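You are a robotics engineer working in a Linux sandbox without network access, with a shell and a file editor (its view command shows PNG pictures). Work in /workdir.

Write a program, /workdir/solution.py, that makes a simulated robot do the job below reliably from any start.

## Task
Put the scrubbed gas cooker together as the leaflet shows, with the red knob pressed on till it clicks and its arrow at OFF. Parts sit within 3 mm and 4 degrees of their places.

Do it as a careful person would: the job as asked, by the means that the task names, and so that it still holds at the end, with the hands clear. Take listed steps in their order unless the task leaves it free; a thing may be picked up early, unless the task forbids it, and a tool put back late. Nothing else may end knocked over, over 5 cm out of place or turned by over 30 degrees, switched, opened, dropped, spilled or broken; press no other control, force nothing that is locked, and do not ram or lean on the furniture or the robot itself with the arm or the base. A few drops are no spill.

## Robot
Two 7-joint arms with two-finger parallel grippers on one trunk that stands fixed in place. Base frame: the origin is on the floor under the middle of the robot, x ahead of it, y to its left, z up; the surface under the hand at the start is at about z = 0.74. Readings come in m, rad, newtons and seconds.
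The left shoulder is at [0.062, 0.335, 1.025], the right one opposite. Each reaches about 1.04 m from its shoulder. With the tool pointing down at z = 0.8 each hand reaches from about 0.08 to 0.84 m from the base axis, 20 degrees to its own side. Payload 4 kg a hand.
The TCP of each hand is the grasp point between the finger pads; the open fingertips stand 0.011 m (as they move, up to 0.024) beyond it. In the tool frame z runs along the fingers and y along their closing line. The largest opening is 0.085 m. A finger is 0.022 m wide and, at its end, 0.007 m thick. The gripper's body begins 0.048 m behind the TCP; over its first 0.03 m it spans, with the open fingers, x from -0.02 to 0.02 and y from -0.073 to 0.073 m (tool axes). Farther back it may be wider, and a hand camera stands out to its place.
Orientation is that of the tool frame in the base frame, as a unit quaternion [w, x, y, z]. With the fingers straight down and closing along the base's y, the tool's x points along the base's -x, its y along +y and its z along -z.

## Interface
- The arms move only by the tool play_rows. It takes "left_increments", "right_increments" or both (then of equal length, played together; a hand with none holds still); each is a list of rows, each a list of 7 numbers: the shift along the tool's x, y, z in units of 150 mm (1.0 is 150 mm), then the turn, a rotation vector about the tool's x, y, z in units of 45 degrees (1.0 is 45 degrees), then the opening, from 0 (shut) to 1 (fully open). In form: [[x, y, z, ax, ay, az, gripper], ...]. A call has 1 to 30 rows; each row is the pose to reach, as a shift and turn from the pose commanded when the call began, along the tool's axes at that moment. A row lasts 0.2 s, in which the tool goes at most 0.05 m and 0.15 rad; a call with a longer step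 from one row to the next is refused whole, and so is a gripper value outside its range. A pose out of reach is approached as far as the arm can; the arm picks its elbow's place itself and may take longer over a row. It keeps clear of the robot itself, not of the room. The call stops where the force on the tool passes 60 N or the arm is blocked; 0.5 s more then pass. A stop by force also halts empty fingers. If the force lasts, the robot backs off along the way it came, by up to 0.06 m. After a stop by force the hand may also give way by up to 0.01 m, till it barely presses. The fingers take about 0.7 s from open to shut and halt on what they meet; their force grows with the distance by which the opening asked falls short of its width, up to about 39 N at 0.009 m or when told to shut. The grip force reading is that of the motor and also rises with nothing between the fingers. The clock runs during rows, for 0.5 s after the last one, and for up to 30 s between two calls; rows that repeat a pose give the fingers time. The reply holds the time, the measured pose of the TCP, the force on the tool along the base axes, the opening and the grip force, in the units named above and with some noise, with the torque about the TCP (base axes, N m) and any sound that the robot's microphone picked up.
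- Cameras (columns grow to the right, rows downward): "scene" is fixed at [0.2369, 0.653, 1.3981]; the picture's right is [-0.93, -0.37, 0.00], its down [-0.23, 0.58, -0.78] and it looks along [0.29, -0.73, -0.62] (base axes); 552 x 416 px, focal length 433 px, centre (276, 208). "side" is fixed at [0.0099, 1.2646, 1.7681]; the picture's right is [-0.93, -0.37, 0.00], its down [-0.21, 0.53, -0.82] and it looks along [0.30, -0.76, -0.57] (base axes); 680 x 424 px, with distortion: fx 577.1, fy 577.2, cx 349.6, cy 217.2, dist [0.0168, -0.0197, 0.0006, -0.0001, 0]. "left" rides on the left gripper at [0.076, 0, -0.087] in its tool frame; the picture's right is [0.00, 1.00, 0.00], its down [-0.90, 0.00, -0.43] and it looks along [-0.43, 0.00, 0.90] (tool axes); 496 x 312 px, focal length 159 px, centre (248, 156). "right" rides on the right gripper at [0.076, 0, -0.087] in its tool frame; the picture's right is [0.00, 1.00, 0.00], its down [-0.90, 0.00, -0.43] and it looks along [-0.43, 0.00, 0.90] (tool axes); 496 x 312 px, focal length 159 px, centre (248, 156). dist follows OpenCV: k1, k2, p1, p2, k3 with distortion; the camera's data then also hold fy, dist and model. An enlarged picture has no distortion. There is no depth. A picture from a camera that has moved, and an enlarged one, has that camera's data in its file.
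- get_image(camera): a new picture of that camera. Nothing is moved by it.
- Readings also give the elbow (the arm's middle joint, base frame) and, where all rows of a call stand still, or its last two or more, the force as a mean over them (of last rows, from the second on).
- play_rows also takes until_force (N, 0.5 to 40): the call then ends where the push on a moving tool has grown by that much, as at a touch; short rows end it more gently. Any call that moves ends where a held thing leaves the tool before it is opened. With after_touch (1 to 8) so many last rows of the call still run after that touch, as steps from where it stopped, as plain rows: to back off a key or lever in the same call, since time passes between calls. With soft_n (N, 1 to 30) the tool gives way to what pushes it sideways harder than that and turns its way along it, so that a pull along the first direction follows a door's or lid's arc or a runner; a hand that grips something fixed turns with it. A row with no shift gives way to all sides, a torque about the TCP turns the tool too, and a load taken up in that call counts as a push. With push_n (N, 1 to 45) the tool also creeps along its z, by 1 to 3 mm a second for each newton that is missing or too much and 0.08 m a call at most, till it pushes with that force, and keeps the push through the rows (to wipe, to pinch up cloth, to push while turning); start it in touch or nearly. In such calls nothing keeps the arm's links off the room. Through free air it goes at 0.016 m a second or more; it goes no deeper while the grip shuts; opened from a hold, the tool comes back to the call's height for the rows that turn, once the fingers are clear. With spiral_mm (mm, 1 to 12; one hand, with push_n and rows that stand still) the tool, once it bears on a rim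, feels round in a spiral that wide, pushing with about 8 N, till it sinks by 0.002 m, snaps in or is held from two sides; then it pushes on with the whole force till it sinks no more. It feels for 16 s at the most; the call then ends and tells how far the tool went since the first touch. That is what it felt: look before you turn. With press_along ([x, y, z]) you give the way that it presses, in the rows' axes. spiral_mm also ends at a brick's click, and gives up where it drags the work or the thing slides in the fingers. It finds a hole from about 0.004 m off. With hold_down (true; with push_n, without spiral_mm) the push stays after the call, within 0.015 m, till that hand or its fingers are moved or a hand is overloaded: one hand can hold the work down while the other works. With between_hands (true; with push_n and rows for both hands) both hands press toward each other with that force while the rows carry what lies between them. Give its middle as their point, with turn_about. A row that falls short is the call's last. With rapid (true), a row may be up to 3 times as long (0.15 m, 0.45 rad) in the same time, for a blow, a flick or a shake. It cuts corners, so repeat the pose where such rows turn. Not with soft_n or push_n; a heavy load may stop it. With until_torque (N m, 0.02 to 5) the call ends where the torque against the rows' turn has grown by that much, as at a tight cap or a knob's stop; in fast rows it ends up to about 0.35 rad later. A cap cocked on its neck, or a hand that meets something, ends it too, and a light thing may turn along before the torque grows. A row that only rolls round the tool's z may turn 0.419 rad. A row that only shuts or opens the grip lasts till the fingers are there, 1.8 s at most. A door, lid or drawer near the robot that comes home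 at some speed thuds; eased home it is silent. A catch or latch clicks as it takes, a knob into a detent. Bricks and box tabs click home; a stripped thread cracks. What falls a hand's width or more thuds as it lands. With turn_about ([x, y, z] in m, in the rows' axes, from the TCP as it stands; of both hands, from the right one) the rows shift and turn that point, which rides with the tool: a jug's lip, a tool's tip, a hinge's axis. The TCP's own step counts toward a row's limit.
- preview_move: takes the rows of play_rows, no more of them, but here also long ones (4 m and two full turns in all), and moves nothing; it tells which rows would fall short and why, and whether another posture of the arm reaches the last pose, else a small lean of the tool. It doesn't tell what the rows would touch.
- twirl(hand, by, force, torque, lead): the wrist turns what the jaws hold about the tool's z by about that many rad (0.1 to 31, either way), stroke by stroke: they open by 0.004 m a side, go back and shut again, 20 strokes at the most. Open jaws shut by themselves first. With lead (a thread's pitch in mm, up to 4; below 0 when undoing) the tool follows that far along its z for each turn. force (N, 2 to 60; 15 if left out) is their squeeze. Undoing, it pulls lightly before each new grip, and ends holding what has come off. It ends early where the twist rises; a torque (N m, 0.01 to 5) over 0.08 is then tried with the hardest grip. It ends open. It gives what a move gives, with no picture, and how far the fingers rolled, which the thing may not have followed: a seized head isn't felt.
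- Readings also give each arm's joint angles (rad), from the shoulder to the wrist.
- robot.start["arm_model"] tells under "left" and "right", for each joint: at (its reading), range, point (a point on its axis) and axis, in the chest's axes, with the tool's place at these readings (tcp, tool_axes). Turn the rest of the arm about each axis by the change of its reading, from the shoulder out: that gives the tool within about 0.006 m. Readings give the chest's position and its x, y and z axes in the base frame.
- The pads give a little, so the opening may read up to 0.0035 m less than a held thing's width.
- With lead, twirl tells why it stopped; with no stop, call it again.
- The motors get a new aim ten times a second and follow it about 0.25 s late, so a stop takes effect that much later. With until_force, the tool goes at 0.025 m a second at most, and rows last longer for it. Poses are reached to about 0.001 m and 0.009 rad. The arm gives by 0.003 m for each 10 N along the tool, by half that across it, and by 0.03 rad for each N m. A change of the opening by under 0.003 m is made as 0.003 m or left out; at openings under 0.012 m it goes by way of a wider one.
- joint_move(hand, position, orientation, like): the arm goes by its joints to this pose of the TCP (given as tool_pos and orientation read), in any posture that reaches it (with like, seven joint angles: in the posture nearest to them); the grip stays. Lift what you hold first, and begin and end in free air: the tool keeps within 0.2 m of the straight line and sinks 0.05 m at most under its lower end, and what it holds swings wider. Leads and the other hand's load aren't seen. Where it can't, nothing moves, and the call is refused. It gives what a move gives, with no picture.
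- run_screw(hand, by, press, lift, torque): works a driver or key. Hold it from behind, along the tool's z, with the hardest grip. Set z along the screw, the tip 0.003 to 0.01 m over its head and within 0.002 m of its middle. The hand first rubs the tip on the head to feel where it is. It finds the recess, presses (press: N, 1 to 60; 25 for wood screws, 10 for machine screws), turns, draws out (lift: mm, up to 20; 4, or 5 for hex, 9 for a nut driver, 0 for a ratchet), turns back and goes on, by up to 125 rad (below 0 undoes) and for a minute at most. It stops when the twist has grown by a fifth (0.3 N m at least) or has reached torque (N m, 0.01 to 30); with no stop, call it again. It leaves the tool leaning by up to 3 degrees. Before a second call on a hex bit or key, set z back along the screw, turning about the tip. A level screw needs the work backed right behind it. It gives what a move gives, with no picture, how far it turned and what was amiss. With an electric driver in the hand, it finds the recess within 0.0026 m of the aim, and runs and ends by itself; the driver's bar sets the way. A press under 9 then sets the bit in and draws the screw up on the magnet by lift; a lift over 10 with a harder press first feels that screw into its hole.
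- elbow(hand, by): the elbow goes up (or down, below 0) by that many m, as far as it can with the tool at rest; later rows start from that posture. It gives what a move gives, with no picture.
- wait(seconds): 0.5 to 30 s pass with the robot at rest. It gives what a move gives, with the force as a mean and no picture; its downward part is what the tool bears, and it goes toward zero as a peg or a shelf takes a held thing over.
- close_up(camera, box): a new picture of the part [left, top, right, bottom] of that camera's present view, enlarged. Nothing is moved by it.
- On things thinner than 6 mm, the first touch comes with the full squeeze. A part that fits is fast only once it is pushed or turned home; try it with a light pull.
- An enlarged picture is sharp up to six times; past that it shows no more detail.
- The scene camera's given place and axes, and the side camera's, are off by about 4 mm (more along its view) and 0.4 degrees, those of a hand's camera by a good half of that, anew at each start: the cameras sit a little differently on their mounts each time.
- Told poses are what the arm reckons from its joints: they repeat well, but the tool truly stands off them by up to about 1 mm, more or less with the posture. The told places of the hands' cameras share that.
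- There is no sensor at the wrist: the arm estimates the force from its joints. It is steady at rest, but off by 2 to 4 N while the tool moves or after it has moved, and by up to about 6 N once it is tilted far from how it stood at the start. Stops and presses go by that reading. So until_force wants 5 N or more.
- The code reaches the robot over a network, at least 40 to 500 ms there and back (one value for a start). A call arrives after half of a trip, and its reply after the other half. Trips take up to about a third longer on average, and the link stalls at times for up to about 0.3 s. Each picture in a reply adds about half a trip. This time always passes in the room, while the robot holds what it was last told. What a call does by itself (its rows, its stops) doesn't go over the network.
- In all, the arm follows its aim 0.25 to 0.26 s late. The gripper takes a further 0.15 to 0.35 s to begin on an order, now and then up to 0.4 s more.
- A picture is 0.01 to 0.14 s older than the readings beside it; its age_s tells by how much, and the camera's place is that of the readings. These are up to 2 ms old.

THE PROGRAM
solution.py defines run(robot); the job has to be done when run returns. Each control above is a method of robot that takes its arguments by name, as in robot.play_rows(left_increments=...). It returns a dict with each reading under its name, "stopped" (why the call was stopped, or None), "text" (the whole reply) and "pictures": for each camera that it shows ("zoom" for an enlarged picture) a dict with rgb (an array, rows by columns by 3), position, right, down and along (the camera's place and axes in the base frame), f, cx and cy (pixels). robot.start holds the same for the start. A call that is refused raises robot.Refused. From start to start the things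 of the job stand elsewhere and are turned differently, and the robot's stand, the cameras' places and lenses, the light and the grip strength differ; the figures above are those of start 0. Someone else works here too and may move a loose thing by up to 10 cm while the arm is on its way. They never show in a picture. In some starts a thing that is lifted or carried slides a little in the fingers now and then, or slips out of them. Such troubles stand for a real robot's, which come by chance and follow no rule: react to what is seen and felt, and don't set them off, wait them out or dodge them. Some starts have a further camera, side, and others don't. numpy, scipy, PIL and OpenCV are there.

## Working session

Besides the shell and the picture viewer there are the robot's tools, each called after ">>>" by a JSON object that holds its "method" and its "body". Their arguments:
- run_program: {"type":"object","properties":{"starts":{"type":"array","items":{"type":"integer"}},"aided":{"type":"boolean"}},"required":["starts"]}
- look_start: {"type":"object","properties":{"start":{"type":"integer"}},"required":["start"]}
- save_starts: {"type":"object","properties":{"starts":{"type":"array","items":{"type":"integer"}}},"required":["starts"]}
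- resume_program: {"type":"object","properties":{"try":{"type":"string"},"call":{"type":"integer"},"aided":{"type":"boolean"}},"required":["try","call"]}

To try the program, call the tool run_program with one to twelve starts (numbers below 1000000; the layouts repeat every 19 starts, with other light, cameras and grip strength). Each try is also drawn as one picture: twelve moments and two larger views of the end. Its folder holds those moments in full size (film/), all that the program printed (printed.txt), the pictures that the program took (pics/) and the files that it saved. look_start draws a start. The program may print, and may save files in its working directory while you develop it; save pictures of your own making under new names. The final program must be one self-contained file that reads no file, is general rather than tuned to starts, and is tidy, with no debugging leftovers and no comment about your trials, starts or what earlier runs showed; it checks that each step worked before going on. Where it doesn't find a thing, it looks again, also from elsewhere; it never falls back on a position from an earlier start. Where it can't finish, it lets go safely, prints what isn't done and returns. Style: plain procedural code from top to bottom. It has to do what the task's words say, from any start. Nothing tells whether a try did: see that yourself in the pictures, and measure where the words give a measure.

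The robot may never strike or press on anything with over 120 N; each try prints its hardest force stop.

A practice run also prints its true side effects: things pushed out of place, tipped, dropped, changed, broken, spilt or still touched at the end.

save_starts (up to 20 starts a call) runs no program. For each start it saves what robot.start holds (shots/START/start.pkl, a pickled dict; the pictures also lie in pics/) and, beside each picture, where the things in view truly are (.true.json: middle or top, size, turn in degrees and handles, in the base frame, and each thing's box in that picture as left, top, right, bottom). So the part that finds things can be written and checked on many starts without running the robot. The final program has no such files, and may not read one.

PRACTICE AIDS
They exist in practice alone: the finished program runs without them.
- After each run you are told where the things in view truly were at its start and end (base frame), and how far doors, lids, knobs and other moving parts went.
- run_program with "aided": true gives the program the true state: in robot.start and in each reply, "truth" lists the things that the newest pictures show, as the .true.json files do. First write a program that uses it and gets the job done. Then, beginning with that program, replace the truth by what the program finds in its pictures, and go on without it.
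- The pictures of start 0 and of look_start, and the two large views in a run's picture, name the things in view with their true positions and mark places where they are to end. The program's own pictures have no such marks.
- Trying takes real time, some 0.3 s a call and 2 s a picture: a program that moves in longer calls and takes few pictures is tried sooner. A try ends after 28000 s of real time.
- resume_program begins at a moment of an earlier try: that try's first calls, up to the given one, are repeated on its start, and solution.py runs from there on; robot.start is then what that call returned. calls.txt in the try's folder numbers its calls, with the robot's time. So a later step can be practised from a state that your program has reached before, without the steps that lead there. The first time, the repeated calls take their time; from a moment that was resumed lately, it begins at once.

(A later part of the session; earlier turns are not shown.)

>>> {"method": "run_program", "body": {"starts": [4,5,6,7,8,9,10,11,12,13,16,17], "aided": true}}

```text
start 4: the program ran to its end; ended at 356 s after 254 calls; force stops 0; side effects: none; picture: runs/015_start4/film.png
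truly, at the start (base frame, m): small cooker body middle [0.694, 0.081, 0.782], turned -88.0 degrees; drip dish middle [0.758, -0.17, 0.751], turned -89.0 degrees; mixing tube middle [0.705, -0.306, 0.772], turned -89.0 degrees; brass flame ring middle [0.479, -0.231, 0.749], turned -36.0 degrees; burner cap middle [0.629, -0.152, 0.752], turned -89.0 degrees; black pot stand middle [0.722, 0.353, 0.778], turned -97.0 degrees; tea pan ring middle [0.641, 0.5, 0.749], turned -97.0 degrees; red flame knob middle [0.594, 0.377, 0.757], turned -27.0 degrees; right cooker tray middle [0.724, -0.221, 0.745], turned -89.0 degrees
truly, at the end (base frame, m): small cooker body middle [0.694, 0.081, 0.782], turned -88.0 degrees; drip dish middle [0.711, 0.081, 0.819], turned -59.0 degrees; mixing tube middle [0.711, 0.081, 0.81], turned -58.0 degrees; brass flame ring middle [0.712, 0.082, 0.842], turned -19.0 degrees; burner cap middle [0.712, 0.081, 0.852], turned -106.0 degrees; black pot stand middle [0.712, 0.081, 0.846], turned -89.0 degrees; tea pan ring middle [0.713, 0.081, 0.875], turned -88.0 degrees; red flame knob middle [0.585, 0.001, 0.825], turned -89.0 degrees; left cooker tray middle [0.7, 0.404, 0.745], turned -97.0 degrees
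The cooker is assembled.

start 5: the program ran to its end; ended at 400 s after 274 calls; force stops 0; side effects: none; picture: runs/015_start5/film.png
truly, at the start (base frame, m): small cooker body middle [0.634, -0.072, 0.782], turned -91.0 degrees; drip dish middle [0.72, -0.325, 0.751], turned -90.0 degrees; mixing tube middle [0.665, -0.46, 0.772], turned -90.0 degrees; brass flame ring middle [0.489, -0.354, 0.749], turned 144.0 degrees; burner cap middle [0.591, -0.305, 0.752], turned -90.0 degrees; black pot stand middle [0.676, 0.203, 0.778], turned -75.0 degrees; tea pan ring middle [0.546, 0.309, 0.749], turned -75.0 degrees; red flame knob middle [0.548, 0.177, 0.757], turned -5.0 degrees; right cooker tray middle [0.685, -0.375, 0.745], turned -90.0 degrees; left cooker tray middle [0.636, 0.243, 0.745], turned -75.0 degrees
truly, at the end (base frame, m): small cooker body middle [0.634, -0.072, 0.782], turned -91.0 degrees; drip dish middle [0.651, -0.072, 0.819], turned -124.0 degrees; mixing tube middle [0.651, -0.073, 0.81], turned -46.0 degrees; brass flame ring middle [0.651, -0.072, 0.842], turned 147.0 degrees; burner cap middle [0.652, -0.072, 0.852], turned -49.0 degrees; black pot stand middle [0.652, -0.071, 0.846], turned -91.0 degrees; tea pan ring middle [0.653, -0.071, 0.875], turned -91.0 degrees; red flame knob middle [0.521, -0.147, 0.825], turned -91.0 degrees; right cooker tray middle [0.685, -0.375, 0.745], turned -90.0 degrees; left cooker tray middle [0.636, 0.243, 0.745], turned -75.0 degrees
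brass flame ring: the brass flame ring slipped in the fingers
brass flame ring: the right arm was stopped on its way
The cooker is assembled.

start 6: the program ran to its end; ended at 401 s after 247 calls; force stops 0; side effects: none; picture: runs/015_start6/film.png
truly, at the start (base frame, m): small cooker body middle [0.645, -0.057, 0.782], turned -95.0 degrees; drip dish middle [0.72, -0.325, 0.751], turned -90.0 degrees; mixing tube middle [0.665, -0.46, 0.772], turned -90.0 degrees; brass flame ring middle [0.384, -0.382, 0.749], turned 124.0 degrees; burner cap middle [0.591, -0.305, 0.752], turned -90.0 degrees; black pot stand middle [0.673, 0.207, 0.778], turned -101.0 degrees; tea pan ring middle [0.603, 0.359, 0.749], turned -101.0 degrees; red flame knob middle [0.547, 0.24, 0.757], turned -31.0 degrees; left cooker tray middle [0.654, 0.259, 0.745], turned -101.0 degrees; small gas cooker leaflet middle [0.932, 0.026, 0.873], turned -90.0 degrees
truly, at the end (base frame, m): small cooker body middle [0.645, -0.057, 0.782], turned -95.0 degrees; drip dish middle [0.661, -0.059, 0.819], turned -35.0 degrees; mixing tube middle [0.662, -0.059, 0.81], turned -51.0 degrees; brass flame ring middle [0.661, -0.06, 0.842], turned -121.0 degrees; burner cap middle [0.661, -0.06, 0.852], turned -52.0 degrees; black pot stand middle [0.662, -0.059, 0.846], turned -95.0 degrees; tea pan ring middle [0.661, -0.06, 0.875], turned -95.0 degrees; red flame knob middle [0.528, -0.125, 0.825], turned -96.0 degrees; right cooker tray middle [0.685, -0.375, 0.745], turned -90.0 degrees; left cooker tray middle [0.654, 0.259, 0.745], turned -101.0 degrees
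The cooker is assembled.

start 7: the program ran to its end; ended at 364 s after 246 calls; force stops 0; side effects: none; picture: runs/015_start7/film.png
truly, at the start (base frame, m): small cooker body middle [0.707, -0.037, 0.782], turned -93.0 degrees; drip dish middle [0.77, -0.275, 0.751], turned -90.0 degrees; mixing tube middle [0.715, -0.41, 0.772], turned -90.0 degrees; brass flame ring middle [0.532, -0.339, 0.749], turned 136.0 degrees; burner cap middle [0.641, -0.255, 0.752], turned -90.0 degrees; black pot stand middle [0.721, 0.295, 0.778], turned -81.0 degrees; tea pan ring middle [0.603, 0.414, 0.749], turned -81.0 degrees; red flame knob middle [0.592, 0.282, 0.757], turned -11.0 degrees
truly, at the end (base frame, m): small cooker body middle [0.707, -0.037, 0.782], turned -93.0 degrees; drip dish middle [0.723, -0.038, 0.819], turned -110.0 degrees; mixing tube middle [0.724, -0.038, 0.81], turned -62.0 degrees; brass flame ring middle [0.724, -0.038, 0.842], turned -167.0 degrees; burner cap middle [0.724, -0.038, 0.852], turned -63.0 degrees; black pot stand middle [0.725, -0.039, 0.846], turned -93.0 degrees; tea pan ring middle [0.725, -0.039, 0.875], turned -93.0 degrees; red flame knob middle [0.592, -0.109, 0.825], turned -93.0 degrees; left cooker tray middle [0.686, 0.338, 0.745], turned -81.0 degrees; right cooker tray middle [0.735, -0.325, 0.745], turned -90.0 degrees
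The cooker is assembled.

start 8: the program ran to its end; ended at 345 s after 246 calls; force stops 0; side effects: none; picture: runs/015_start8/film.png
truly, at the start (base frame, m): small cooker body middle [0.687, -0.017, 0.782], turned -92.0 degrees; drip dish middle [0.77, -0.275, 0.751], turned -90.0 degrees; mixing tube middle [0.715, -0.41, 0.772], turned -90.0 degrees; brass flame ring middle [0.527, -0.346, 0.749], turned 43.0 degrees; burner cap middle [0.641, -0.255, 0.752], turned -90.0 degrees; black pot stand middle [0.735, 0.259, 0.778], turned -75.0 degrees; tea pan ring middle [0.606, 0.365, 0.749], turned -75.0 degrees; red flame knob middle [0.607, 0.233, 0.757], turned -5.0 degrees; right cooker tray middle [0.735, -0.325, 0.745], turned -90.0 degrees; left cooker tray middle [0.696, 0.298, 0.745], turned -75.0 degrees
truly, at the end (base frame, m): small cooker body middle [0.687, -0.017, 0.782], turned -92.0 degrees; drip dish middle [0.704, -0.017, 0.819], turned -92.0 degrees; mixing tube middle [0.704, -0.017, 0.81], turned -61.0 degrees; brass flame ring middle [0.704, -0.017, 0.842], turned 102.0 degrees; burner cap middle [0.705, -0.017, 0.852], turned -50.0 degrees; black pot stand middle [0.705, -0.017, 0.846], turned -91.0 degrees; tea pan ring middle [0.705, -0.017, 0.875], turned -91.0 degrees; red flame knob middle [0.573, -0.091, 0.825], turned -91.0 degrees; left cooker tray middle [0.696, 0.298, 0.745], turned -75.0 degrees; right cooker tray middle [0.735, -0.325, 0.745], turned -90.0 degrees
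The cooker is assembled.

start 9: the program ran to its end; ended at 433 s after 281 calls; force stops 0; side effects: none; picture: runs/015_start9/film.png
truly, at the start (base frame, m): small cooker body middle [0.654, -0.036, 0.782], turned -89.0 degrees; drip dish middle [0.702, -0.27, 0.751], turned -90.0 degrees; mixing tube middle [0.647, -0.405, 0.772], turned -90.0 degrees; brass flame ring middle [0.575, -0.348, 0.753], turned -90.0 degrees; burner cap middle [0.573, -0.25, 0.752], turned -90.0 degrees; black pot stand middle [0.687, 0.274, 0.778], turned -88.0 degrees; tea pan ring middle [0.583, 0.406, 0.749], turned -88.0 degrees; red flame knob middle [0.557, 0.277, 0.757], turned -18.0 degrees; right cooker tray middle [0.667, -0.32, 0.745], turned -90.0 degrees; left cooker tray middle [0.657, 0.321, 0.745], turned -88.0 degrees
truly, at the end (base frame, m): small cooker body middle [0.654, -0.036, 0.782], turned -89.0 degrees; drip dish middle [0.672, -0.037, 0.819], turned -38.0 degrees; mixing tube middle [0.672, -0.036, 0.81], turned -59.0 degrees; brass flame ring middle [0.672, -0.036, 0.842], turned -44.0 degrees; burner cap middle [0.672, -0.035, 0.86], turned 62.0 degrees; black pot stand middle [0.672, -0.037, 0.846], turned -89.0 degrees; tea pan ring middle [0.673, -0.037, 0.875], turned -89.0 degrees; red flame knob middle [0.544, -0.115, 0.825], turned -89.0 degrees; left cooker tray middle [0.657, 0.321, 0.745], turned -88.0 degrees; right cooker tray middle [0.667, -0.319, 0.745], turned -90.0 degrees
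burner cap: the burner cap slipped in the fingers
The cooker is assembled.

start 10: the program ran to its end; ended at 383 s after 290 calls; force stops 0; side effects: none; picture: runs/015_start10/film.png
truly, at the start (base frame, m): small cooker body middle [0.607, -0.034, 0.782], turned -87.0 degrees; drip dish middle [0.662, -0.287, 0.751], turned -91.0 degrees; mixing tube middle [0.606, -0.422, 0.772], turned -91.0 degrees; brass flame ring middle [0.44, -0.289, 0.749], turned -4.0 degrees; burner cap middle [0.533, -0.266, 0.752], turned -91.0 degrees; black pot stand middle [0.636, 0.222, 0.778], turned -88.0 degrees; tea pan ring middle [0.534, 0.355, 0.749], turned -88.0 degrees; red flame knob middle [0.506, 0.226, 0.757], turned -18.0 degrees; right cooker tray middle [0.626, -0.337, 0.745], turned -91.0 degrees; left cooker tray middle [0.607, 0.269, 0.745], turned -88.0 degrees
truly, at the end (base frame, m): small cooker body middle [0.607, -0.034, 0.782], turned -87.0 degrees; drip dish middle [0.624, -0.033, 0.819], turned -27.0 degrees; mixing tube middle [0.624, -0.032, 0.81], turned -45.0 degrees; brass flame ring middle [0.624, -0.032, 0.842], turned 14.0 degrees; burner cap middle [0.624, -0.031, 0.86], turned 91.0 degrees; black pot stand middle [0.624, -0.033, 0.846], turned -87.0 degrees; tea pan ring middle [0.623, -0.033, 0.875], turned -87.0 degrees; red flame knob middle [0.5, -0.117, 0.825], turned -87.0 degrees; right cooker tray middle [0.63, -0.339, 0.745], turned -91.0 degrees; left cooker tray middle [0.607, 0.269, 0.745], turned -88.0 degrees
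drip dish: the drip dish slipped in the fingers
drip dish: the right arm was stopped on its way
burner cap: the burner cap slipped in the fingers
The cooker is assembled.

start 11: the program ran to its end; ended at 578 s after 323 calls; force stops 0; side effects: none; picture: runs/015_start11/film.png
truly, at the start (base frame, m): small cooker body middle [0.634, -0.073, 0.782], turned -92.0 degrees; drip dish middle [0.706, -0.319, 0.751], turned -87.0 degrees; mixing tube middle [0.659, -0.457, 0.772], turned -87.0 degrees; brass flame ring middle [0.582, -0.477, 0.754], turned -18.0 degrees; burner cap middle [0.576, -0.307, 0.752], turned -87.0 degrees; black pot stand middle [0.695, 0.205, 0.778], turned -84.0 degrees; tea pan ring middle [0.584, 0.33, 0.749], turned -84.0 degrees; red flame knob middle [0.565, 0.2, 0.757], turned -14.0 degrees; right cooker tray middle [0.674, -0.371, 0.745], turned -87.0 degrees; left cooker tray middle [0.663, 0.25, 0.745], turned -84.0 degrees
truly, at the end (base frame, m): small cooker body middle [0.634, -0.074, 0.782], turned -92.0 degrees; drip dish middle [0.65, -0.075, 0.819], turned -44.0 degrees; mixing tube middle [0.651, -0.074, 0.81], turned -44.0 degrees; brass flame ring middle [0.651, -0.074, 0.842], turned 101.0 degrees; burner cap middle [0.651, -0.074, 0.852], turned -44.0 degrees; black pot stand middle [0.652, -0.074, 0.846], turned -92.0 degrees; tea pan ring middle [0.652, -0.074, 0.875], turned -92.0 degrees; red flame knob middle [0.52, -0.146, 0.825], turned -92.0 degrees; right cooker tray middle [0.676, -0.371, 0.745], turned -86.0 degrees; left cooker tray middle [0.663, 0.251, 0.745], turned -84.0 degrees
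red knob: the red knob does not go into its seat
The cooker is assembled.

start 12: the program ran to its end; ended at 390 s after 254 calls; force stops 0; side effects: none; picture: runs/015_start12/film.png
truly, at the start (base frame, m): small cooker body middle [0.633, 0.029, 0.782], turned -99.0 degrees; drip dish middle [0.72, -0.225, 0.751], turned -90.0 degrees; mixing tube middle [0.665, -0.36, 0.772], turned -90.0 degrees; brass flame ring middle [0.591, -0.282, 0.753], turned -105.0 degrees; burner cap middle [0.591, -0.205, 0.752], turned -90.0 degrees; black pot stand middle [0.696, 0.332, 0.778], turned -85.0 degrees; tea pan ring middle [0.587, 0.46, 0.749], turned -85.0 degrees; red flame knob middle [0.566, 0.33, 0.757], turned -15.0 degrees; right cooker tray middle [0.685, -0.275, 0.745], turned -90.0 degrees
truly, at the end (base frame, m): small cooker body middle [0.633, 0.029, 0.782], turned -99.0 degrees; drip dish middle [0.649, 0.027, 0.819], turned -100.0 degrees; mixing tube middle [0.65, 0.027, 0.81], turned -54.0 degrees; brass flame ring middle [0.651, 0.027, 0.842], turned -69.0 degrees; burner cap middle [0.651, 0.027, 0.852], turned -42.0 degrees; black pot stand middle [0.65, 0.027, 0.846], turned -99.0 degrees; tea pan ring middle [0.65, 0.027, 0.875], turned -99.0 degrees; red flame knob middle [0.51, -0.03, 0.825], turned -99.0 degrees; left cooker tray middle [0.664, 0.378, 0.745], turned -85.0 degrees; right cooker tray middle [0.685, -0.275, 0.745], turned -90.0 degrees
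The cooker is assembled.

start 13: the program ran to its end; ended at 321 s after 244 calls; force stops 0; side effects: none; picture: runs/015_start13/film.png
truly, at the start (base frame, m): small cooker body middle [0.625, -0.079, 0.782], turned -94.0 degrees; drip dish middle [0.72, -0.325, 0.751], turned -90.0 degrees; mixing tube middle [0.665, -0.46, 0.772], turned -90.0 degrees; brass flame ring middle [0.499, -0.396, 0.749], turned -102.0 degrees; burner cap middle [0.591, -0.305, 0.752], turned -90.0 degrees; black pot stand middle [0.678, 0.206, 0.778], turned -76.0 degrees; tea pan ring middle [0.55, 0.314, 0.749], turned -76.0 degrees; red flame knob middle [0.55, 0.182, 0.757], turned -6.0 degrees; right cooker tray middle [0.685, -0.375, 0.745], turned -90.0 degrees
truly, at the end (base frame, m): small cooker body middle [0.625, -0.079, 0.782], turned -94.0 degrees; drip dish middle [0.642, -0.081, 0.819], turned -50.0 degrees; mixing tube middle [0.642, -0.08, 0.81], turned -49.0 degrees; brass flame ring middle [0.641, -0.08, 0.842], turned -137.0 degrees; burner cap middle [0.641, -0.08, 0.852], turned -51.0 degrees; black pot stand middle [0.641, -0.08, 0.846], turned -94.0 degrees; tea pan ring middle [0.641, -0.079, 0.875], turned -94.0 degrees; red flame knob middle [0.508, -0.148, 0.825], turned -95.0 degrees; right cooker tray middle [0.685, -0.375, 0.745], turned -90.0 degrees; left cooker tray middle [0.639, 0.246, 0.745], turned -76.0 degrees
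The cooker is assembled.

start 16: the program ran to its end; ended at 411 s after 250 calls; force stops 0; side effects: none; picture: runs/015_start16/film.png
truly, at the start (base frame, m): small cooker body middle [0.697, -0.058, 0.782], turned -88.0 degrees; drip dish middle [0.757, -0.327, 0.751], turned -92.0 degrees; mixing tube middle [0.699, -0.461, 0.772], turned -92.0 degrees; brass flame ring middle [0.611, -0.492, 0.754], turned 63.0 degrees; burner cap middle [0.629, -0.304, 0.752], turned -92.0 degrees; black pot stand middle [0.746, 0.187, 0.778], turned -93.0 degrees; tea pan ring middle [0.656, 0.328, 0.749], turned -93.0 degrees; red flame knob middle [0.616, 0.202, 0.757], turned -23.0 degrees; right cooker tray middle [0.721, -0.376, 0.745], turned -92.0 degrees
truly, at the end (base frame, m): small cooker body middle [0.697, -0.058, 0.782], turned -88.0 degrees; drip dish middle [0.714, -0.058, 0.819], turned -47.0 degrees; mixing tube middle [0.714, -0.057, 0.81], turned -60.0 degrees; brass flame ring middle [0.715, -0.056, 0.842], turned 121.0 degrees; burner cap middle [0.714, -0.057, 0.852], turned -61.0 degrees; black pot stand middle [0.714, -0.057, 0.846], turned -88.0 degrees; tea pan ring middle [0.714, -0.057, 0.875], turned -88.0 degrees; red flame knob middle [0.589, -0.14, 0.825], turned -88.0 degrees; right cooker tray middle [0.722, -0.375, 0.745], turned -91.0 degrees
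The cooker is assembled.

start 17: the program ran to its end; ended at 1107 s after 469 calls; force stops 0; side effects: none; picture: runs/015_start17/film.png
truly, at the start (base frame, m): small cooker body middle [0.708, -0.086, 0.782], turned 87.0 degrees; drip dish middle [0.82, -0.325, 0.751], turned -90.0 degrees; mixing tube middle [0.765, -0.46, 0.772], turned -90.0 degrees; brass flame ring middle [0.6, -0.41, 0.749], turned -58.0 degrees; burner cap middle [0.691, -0.305, 0.752], turned -90.0 degrees; black pot stand middle [0.804, 0.205, 0.778], turned -88.0 degrees; tea pan ring middle [0.702, 0.338, 0.749], turned -88.0 degrees; red flame knob middle [0.674, 0.209, 0.757], turned -18.0 degrees
truly, at the end (base frame, m): small cooker body middle [0.708, -0.086, 0.782], turned 87.0 degrees; drip dish middle [0.692, -0.085, 0.819], turned -111.0 degrees; mixing tube middle [0.692, -0.086, 0.81], turned -33.0 degrees; brass flame ring middle [0.693, -0.085, 0.842], turned 14.0 degrees; burner cap middle [0.692, -0.085, 0.852], turned -50.0 degrees; black pot stand middle [0.693, -0.086, 0.846], turned -93.0 degrees; tea pan ring middle [0.732, 0.334, 0.749], turned -89.0 degrees; red flame knob middle [0.674, 0.209, 0.757], turned -18.0 degrees
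tea pan ring: there is no way to grip the tea pan ring
tea pan ring: the body was not found
tea pan ring: the body was not found
tea pan ring: the body was not found
tea pan ring: the body was not found
tea pan ring: the body was not found
Not in place: tea pan ring, red knob
```

```bash
cd /workdir && ls && wc -l src/* && cat src/1_shapes.py
```

```text
build.sh
dev
pics
runs
shots
solution.py
src
start0
  251 src/1_shapes.py
  275 src/2_vision.py
  146 src/3_motion.py
  114 src/4_finding.py
  336 src/5_assembly.py
   21 src/8_devlib.py
   80 src/9_log.py
 1223 total
"""Assemble the small gas cooker in the order of its leaflet.

Every part is found by fitting its known shape to the edges in the hand cameras' pictures. It is gripped,
measured again in the fingers beside its seat, lowered by feel, let go and looked at once more.
Lengths are in mm and angles in degrees. Poses are 4 x 4 matrices, in the base frame unless said otherwise.
"""
from functools import cache

import cv2
import numpy as np
from scipy.spatial.transform import Rotation

HANDS = ("left", "right")
SIDE = {"left": 1, "right": -1}
UP = np.array([0.0, 0.0, 1.0])
TABLE_HEIGHT = 740.0
BODY_HEIGHT = 72.0
FULL_OPENING = 85.0

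state = {}      # the robot, its newest readings and what is known of each hand and its camera
things = {}     # name -> last measured pose of everything that is not in a hand


# ---------------------------------------------------------------- geometry

def spin(axis, angle):
    return Rotation.from_euler(axis, angle, degrees=True).as_matrix()


def frame(rotation=np.eye(3), position=(0, 0, 0)):
    pose = np.eye(4)
    pose[:3, :3], pose[:3, 3] = rotation, position
    return pose


def shifted(pose, shift):
    return frame(pose[:3, :3], pose[:3, 3] + shift)


def turned(pose, rotation, about):
    return frame(rotation @ pose[:3, :3], about + rotation @ (pose[:3, 3] - about))


def to_base(pose, points):
    return np.asarray(points, float) @ pose[:3, :3].T + pose[:3, 3]


def to_local(pose, points):
    return (points - pose[:3, 3]) @ pose[:3, :3]


def first_of(entry):
    return entry[0]


def wrap(angle, period=360):
    return (angle + period / 2) % period - period / 2


def bearing(vector):
    return np.degrees(np.arctan2(vector[1], vector[0]))


def tilt_of(pose):
    return np.degrees(np.arccos(np.clip(pose[2, 2], -1, 1)))


def swing_and_twist(rotation):
    """Split a rotation into a turn about z and the lean (a level rotation vector) that comes before it."""
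    x, y, z, w = Rotation.from_matrix(rotation).as_quat()
    twist = wrap(2 * np.degrees(np.arctan2(z, w)))
    return Rotation.from_matrix(spin("z", -twist) @ rotation).as_rotvec(), twist


def yaw_of(pose):
    return swing_and_twist(pose[:3, :3])[1]


def midway(pose, other, about):
    """The mean of two poses, taken at a point given in their own frame."""
    turn = Rotation.from_matrix(other[:3, :3] @ pose[:3, :3].T).as_rotvec() / 2
    centre = to_base(pose, about)
    return shifted(turned(pose, Rotation.from_rotvec(turn).as_matrix(), centre), (to_base(other, about) - centre) / 2)


def aim(heading, pitch=0):
    """Tool rotation with the camera toward the heading and the fingers down, pitched that way."""
    return spin("z", heading) @ spin("y", -pitch) @ np.diag([1.0, -1.0, -1.0])


# ---------------------------------------------------------------- shapes
# A shape is solid where its rings (inner radius, outer radius, bottom, top) and its boxes (x from, x to,
# y from, y to, bottom, top, turn about z) are. Its edges are rows of a point and the edge's direction there.

def circle(radius, z, centre=(0, 0)):
    a = np.linspace(0, 2 * np.pi, int(np.clip(4 * radius, 12, 72)), endpoint=False)
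    return np.c_[centre[0] + radius * np.cos(a), centre[1] + radius * np.sin(a), z + 0 * a,
                 -np.sin(a), np.cos(a), 0 * a]


def line(start, end, spacing=3.0):
    start, span = np.array(start, float), np.subtract(end, start)
    length = np.linalg.norm(span)
    count = max(1, int(length / spacing))
    along = (np.arange(count) + 1) / (count + 1)
    return np.c_[start + along[:, None] * span, np.tile(span / length, (count, 1))]


def polygon(corners, z, spacing=3.0):
    return np.vstack([line((*a, z), (*b, z), spacing) for a, b in zip(corners, corners[1:] + corners[:1])])


def box_edges(box, spacing):
    x0, x1, y0, y1, z0, z1, turn = box
    corners = [(x0, y0), (x1, y0), (x1, y1), (x0, y1)]
    edges = np.vstack([polygon(corners, z0, spacing), polygon(corners, z1, spacing)]
                      + [line((*c, z0), (*c, z1), spacing) for c in corners])
    return np.c_[edges[:, :3] @ spin("z", turn).T, edges[:, 3:] @ spin("z", turn).T]


def make_shape(rings=(), boxes=(), edges=(), spacing=None, walls=(), skin=(), tone=None, period=0,
               outline=(), spots=None, dull=False):
    """walls: round walls whose sides show as edges; skin: points that have the colour tone;
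    period: turn after which it looks the same (0 if round); outline: edges too soft to measure by;
    spots: centre and radius of each close picture that it takes to measure the thing;
    dull: its edges show only against the background."""
    edges = np.vstack(list(edges) + [box_edges(box, spacing) for box in boxes if spacing])
    outline = np.vstack([edges] + list(outline))
    corners = [np.array([x, y, z]) @ spin("z", box[6]).T
               for box in boxes for x in box[0:2] for y in box[2:4] for z in box[4:6]]
    hull = np.vstack([outline[:, :3]] + corners)
    centre = np.r_[0, 0, (hull[:, 2].min() + hull[:, 2].max()) / 2]
    radius = np.linalg.norm(hull - centre, axis=1).max()
    return {"rings": rings, "boxes": [(np.array(b[0:6:2]), np.array(b[1:6:2]), spin("z", b[6])) for b in boxes],
            "edges": edges, "outline": outline, "hull": hull, "walls": walls, "tone": tone, "period": period,
            "skin": np.vstack([np.zeros((0, 6))] + list(skin))[::4, :3],
            "centre": centre, "radius": radius, "spots": spots or [(centre, radius)], "dull": dull}


SPINDLE = (77.3, -128.0)
ARROW = [(0, y, 26) for y in (5, 7, 9)]
STAND_ARM = [(77, 86.8, -2.2, 2.2, 11.5, 55.5), (47, 86.8, -2.2, 2.2, 55.5, 68), (33.5, 47, -2.2, 2.2, 53.4, 58)]

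SHAPES = {
    "table": make_shape(boxes=[(-2000, 2000, -2000, 2000, -50, 0, 0)], edges=[circle(1, -25)],
                        outline=[circle(2000, -25)]),
    "body": make_shape(
        rings=[(15.6, 35.6, 0, 6)],
        boxes=[(-120, 120, -158, 102, -BODY_HEIGHT, 0, 0), (75, 79.6, -130.3, -125.7, 0, 11.7, 0)],
        edges=[circle(35.7, 6.9), circle(16.8, 7), circle(15.6, 5.4), circle(2.1, 11.7, SPINDLE),
               circle(4.35, 0, (50, -127.3)), circle(2.25, 0, (56.3, -144.8)),
               polygon([(42.3, -151), (112.3, -151), (112.3, -81), (42.3, -81)], 0),
               polygon([(77.3, -107.4), (81.1, -99.6), (73.5, -99.6)], 0, 2)],
        outline=[polygon([(-119, -157), (119, -157), (119, 101), (-119, 101)], -1, 8)],
        skin=[line((103, -145, 0), (103, -87, 0), 2), line((50, -115, 0), (50, -87, 0), 2),
              line((66, -143, 0), (100, -143, 0), 2)],
        tone="black", period=360, spots=[(np.array([0, 0, 7]), 38), (np.array([77, -116, 0]), 50)]),
    "drip dish": make_shape(
        rings=[(37.2, 67, 0, 1)] + [(66.4 + 0.52 * z, 67.6 + 0.52 * z, z, z + 2) for z in range(0, 13, 2)],
        edges=[circle(74.1, 14), circle(66.3, 1), circle(37.2, 0.4)]),
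    "mixing tube": make_shape(
        rings=[(21.7, 28, 37, 56), (20.7, 22, 50, 55.7), (0, 28, 37, 50), (0, 15, 0.8, 37)],
        edges=[circle(28, 56.1), circle(28, 37), circle(21.7, 56.9), circle(20.7, 55.7), circle(11.9, 50),
               circle(15, 0.8)],
        walls=[(28, 37, 56), (15, 1, 37)], skin=[circle(7, 50), circle(3, 50)], tone="black"),
    "brass flame ring": make_shape(
        rings=[(10.8, 28.9, 6, 15.9), (11.7, 25.5, 15, 19), (17, 20, 0, 6)],
        edges=[circle(28.9, 15.9), circle(28.9, 6), circle(25.5, 19), circle(11.7, 19), circle(20, 0)],
        walls=[(28.9, 6, 16)], skin=[circle(17, 19), circle(27, 17.9), circle(24, 6)], tone="brass"),
    "burner cap": make_shape(
        rings=[(0, 19.85, 10.4, 16.6), (0, 10, 0, 10.4)],
        edges=[circle(19.85, 16.6), circle(19.85, 10.4), circle(10, 0)],
        skin=[circle(r, z) for r in (6, 15) for z in (16.6, 10.4)], tone="black", dull=True),
    "pot stand": make_shape(
        rings=[(76.1, 80.8, 0, 11.5)], boxes=[(*box, turn) for box in STAND_ARM for turn in (45, 135, 225, 315)],
        edges=[circle(r, z) for r in (76.1, 80.8) for z in (0, 11.5)], spacing=6,
        skin=[circle(78.5, 11.5), circle(78.5, 0)], tone="black", period=90, dull=True),
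    "tea pan ring": make_shape(
        rings=[(38.1, 45.15, 0, 9.9)], boxes=[(20.3, 38.1, -1.8, 1.8, 2.5, 9.9, turn) for turn in (0, 120, 240)],
        edges=[circle(r, z) for r in (38.1, 45.15) for z in (0, 9.9)], spacing=2,
        skin=[circle(41.6, 9.9), circle(41.6, 0)], tone="black", period=120, dull=True),
    "red knob": make_shape(
        rings=[(0, 18, 0, 12.2)], boxes=[(-4.7, 4.7, -17, 17, 12.2, 25.6, 0)],
        edges=[circle(18, 0), circle(18, 12.2), polygon([(0, 16.1), (3.8, 2.9), (-3.8, 2.9)], 26, 0.8)],
        spacing=2.5, walls=[(18, 0, 12)], skin=[circle(13, 12.2), circle(13, 0)], tone="red", period=360),
}


def finger_reach(width):
    """How far the fingertips stand beyond the TCP at this opening."""
    return min(np.sqrt(57 ** 2 - (width / 2 - 6) ** 2) - 33, 23.5)


@cache
def hand_shape(width):
    """The gripper and its camera in the tool frame."""
    tip, half = finger_reach(width), width / 2
    pad = [(-11, 11, half, half + 7, tip - 38, tip), (-9, 9, half + 7, half + 14, tip - 38, tip - 7),
           (-19, 19, half * 0.8, half + 22, tip - 58, tip - 36), (-20, 20, 0, 50 + half / 2, -80, tip - 55)]
    boxes = [(*box, turn) for box in pad for turn in (0, 180)]
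    boxes += [(-40, 40, -48, 48, -200, -62, 0), (40, 98, -30, 30, -125, -92, 0)]
    return make_shape(boxes=boxes, edges=[box_edges(box, 5 if box[5] > tip - 10 else 15) for box in boxes])


def fingertip_shape(width):
    """The edges of the open fingertips that stand out against the table in the hand's own camera."""
    edges = []
    for side in (1, -1):
        inner, outer, tip = side * width / 2, side * (width / 2 + 6.8), finger_reach(width)
        edges += [line((10.55, outer, tip - 6), (10.55, outer, tip - 1.5), 0.7),
                  line((9, inner, tip), (9, outer, tip), 0.6), line((6, inner, tip), (-6, inner, tip), 1),
                  line((-10.55, inner, tip - 4), (-10.55, inner, tip - 24), 1.5)]
    return make_shape(edges=edges)


def distance_to(shape, points):
    """Distance of each point, in the shape's frame, from the shape; below zero inside it."""
    radial = np.c_[np.hypot(points[:, 0], points[:, 1]), points[:, 2]]
    beyond = [np.maximum((r0 or -r1, z0) - radial, radial - (r1, z1)) for r0, r1, z0, z1 in shape["rings"]]
    beyond += [np.maximum(low - points @ turn, points @ turn - high) for low, high, turn in shape["boxes"]]
    return np.min([np.linalg.norm(np.maximum(b, 0), axis=1) + np.minimum(b.max(axis=1), 0) for b in beyond], axis=0)


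def clearance(shape, pose, others, gap=30):
    """Smallest gap between a shape at a pose and the named poses of other things, up to the gap given."""
    points = to_base(pose, shape["hull"])
    for name, other_pose in others.items():
        other = SHAPES[name]
        away = np.linalg.norm(points - to_base(other_pose, other["centre"]), axis=1).min() - other["radius"]
        if away < gap + 20:
            gap = min(gap, distance_to(other, to_local(other_pose, points)).min(),
                      distance_to(shape, to_local(pose, to_base(other_pose, other["hull"]))).min())
    return gap


def hidden_by(shape, pose, points, eye, grow):
    """Which points the shape, grown all round by so much, hides from the eye."""
    start = to_local(pose, points)
    ray = to_local(pose, eye) - start + 1e-7
    hidden = np.zeros(len(points), bool)
    for low, high, turn in shape["boxes"]:
        a, b = (low - grow - start @ turn) / (ray @ turn), (high + grow - start @ turn) / (ray @ turn)
        hidden |= np.minimum(a, b).max(axis=1).clip(0, None) < np.maximum(a, b).min(axis=1).clip(None, 0.85)
    nearest = -(start[:, :2] * ray[:, :2]).sum(axis=1) / (ray[:, :2] ** 2).sum(axis=1)
    for r0, r1, z0, z1 in shape["rings"]:
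        a, b = (z0 - grow - start[:, 2]) / ray[:, 2], (z1 + grow - start[:, 2]) / ray[:, 2]
        enter, leave = np.minimum(a, b).clip(0, 1), np.maximum(a, b).clip(0, 1)
        radii = [np.linalg.norm(start[:, :2] + t[:, None] * ray[:, :2], axis=1)
                 for t in (enter, leave, nearest.clip(enter, leave))]
        hidden |= (enter < leave) & (radii[2] < r1 + grow) & (np.maximum(radii[0], radii[1]) > r0 - grow)
    return hidden
```

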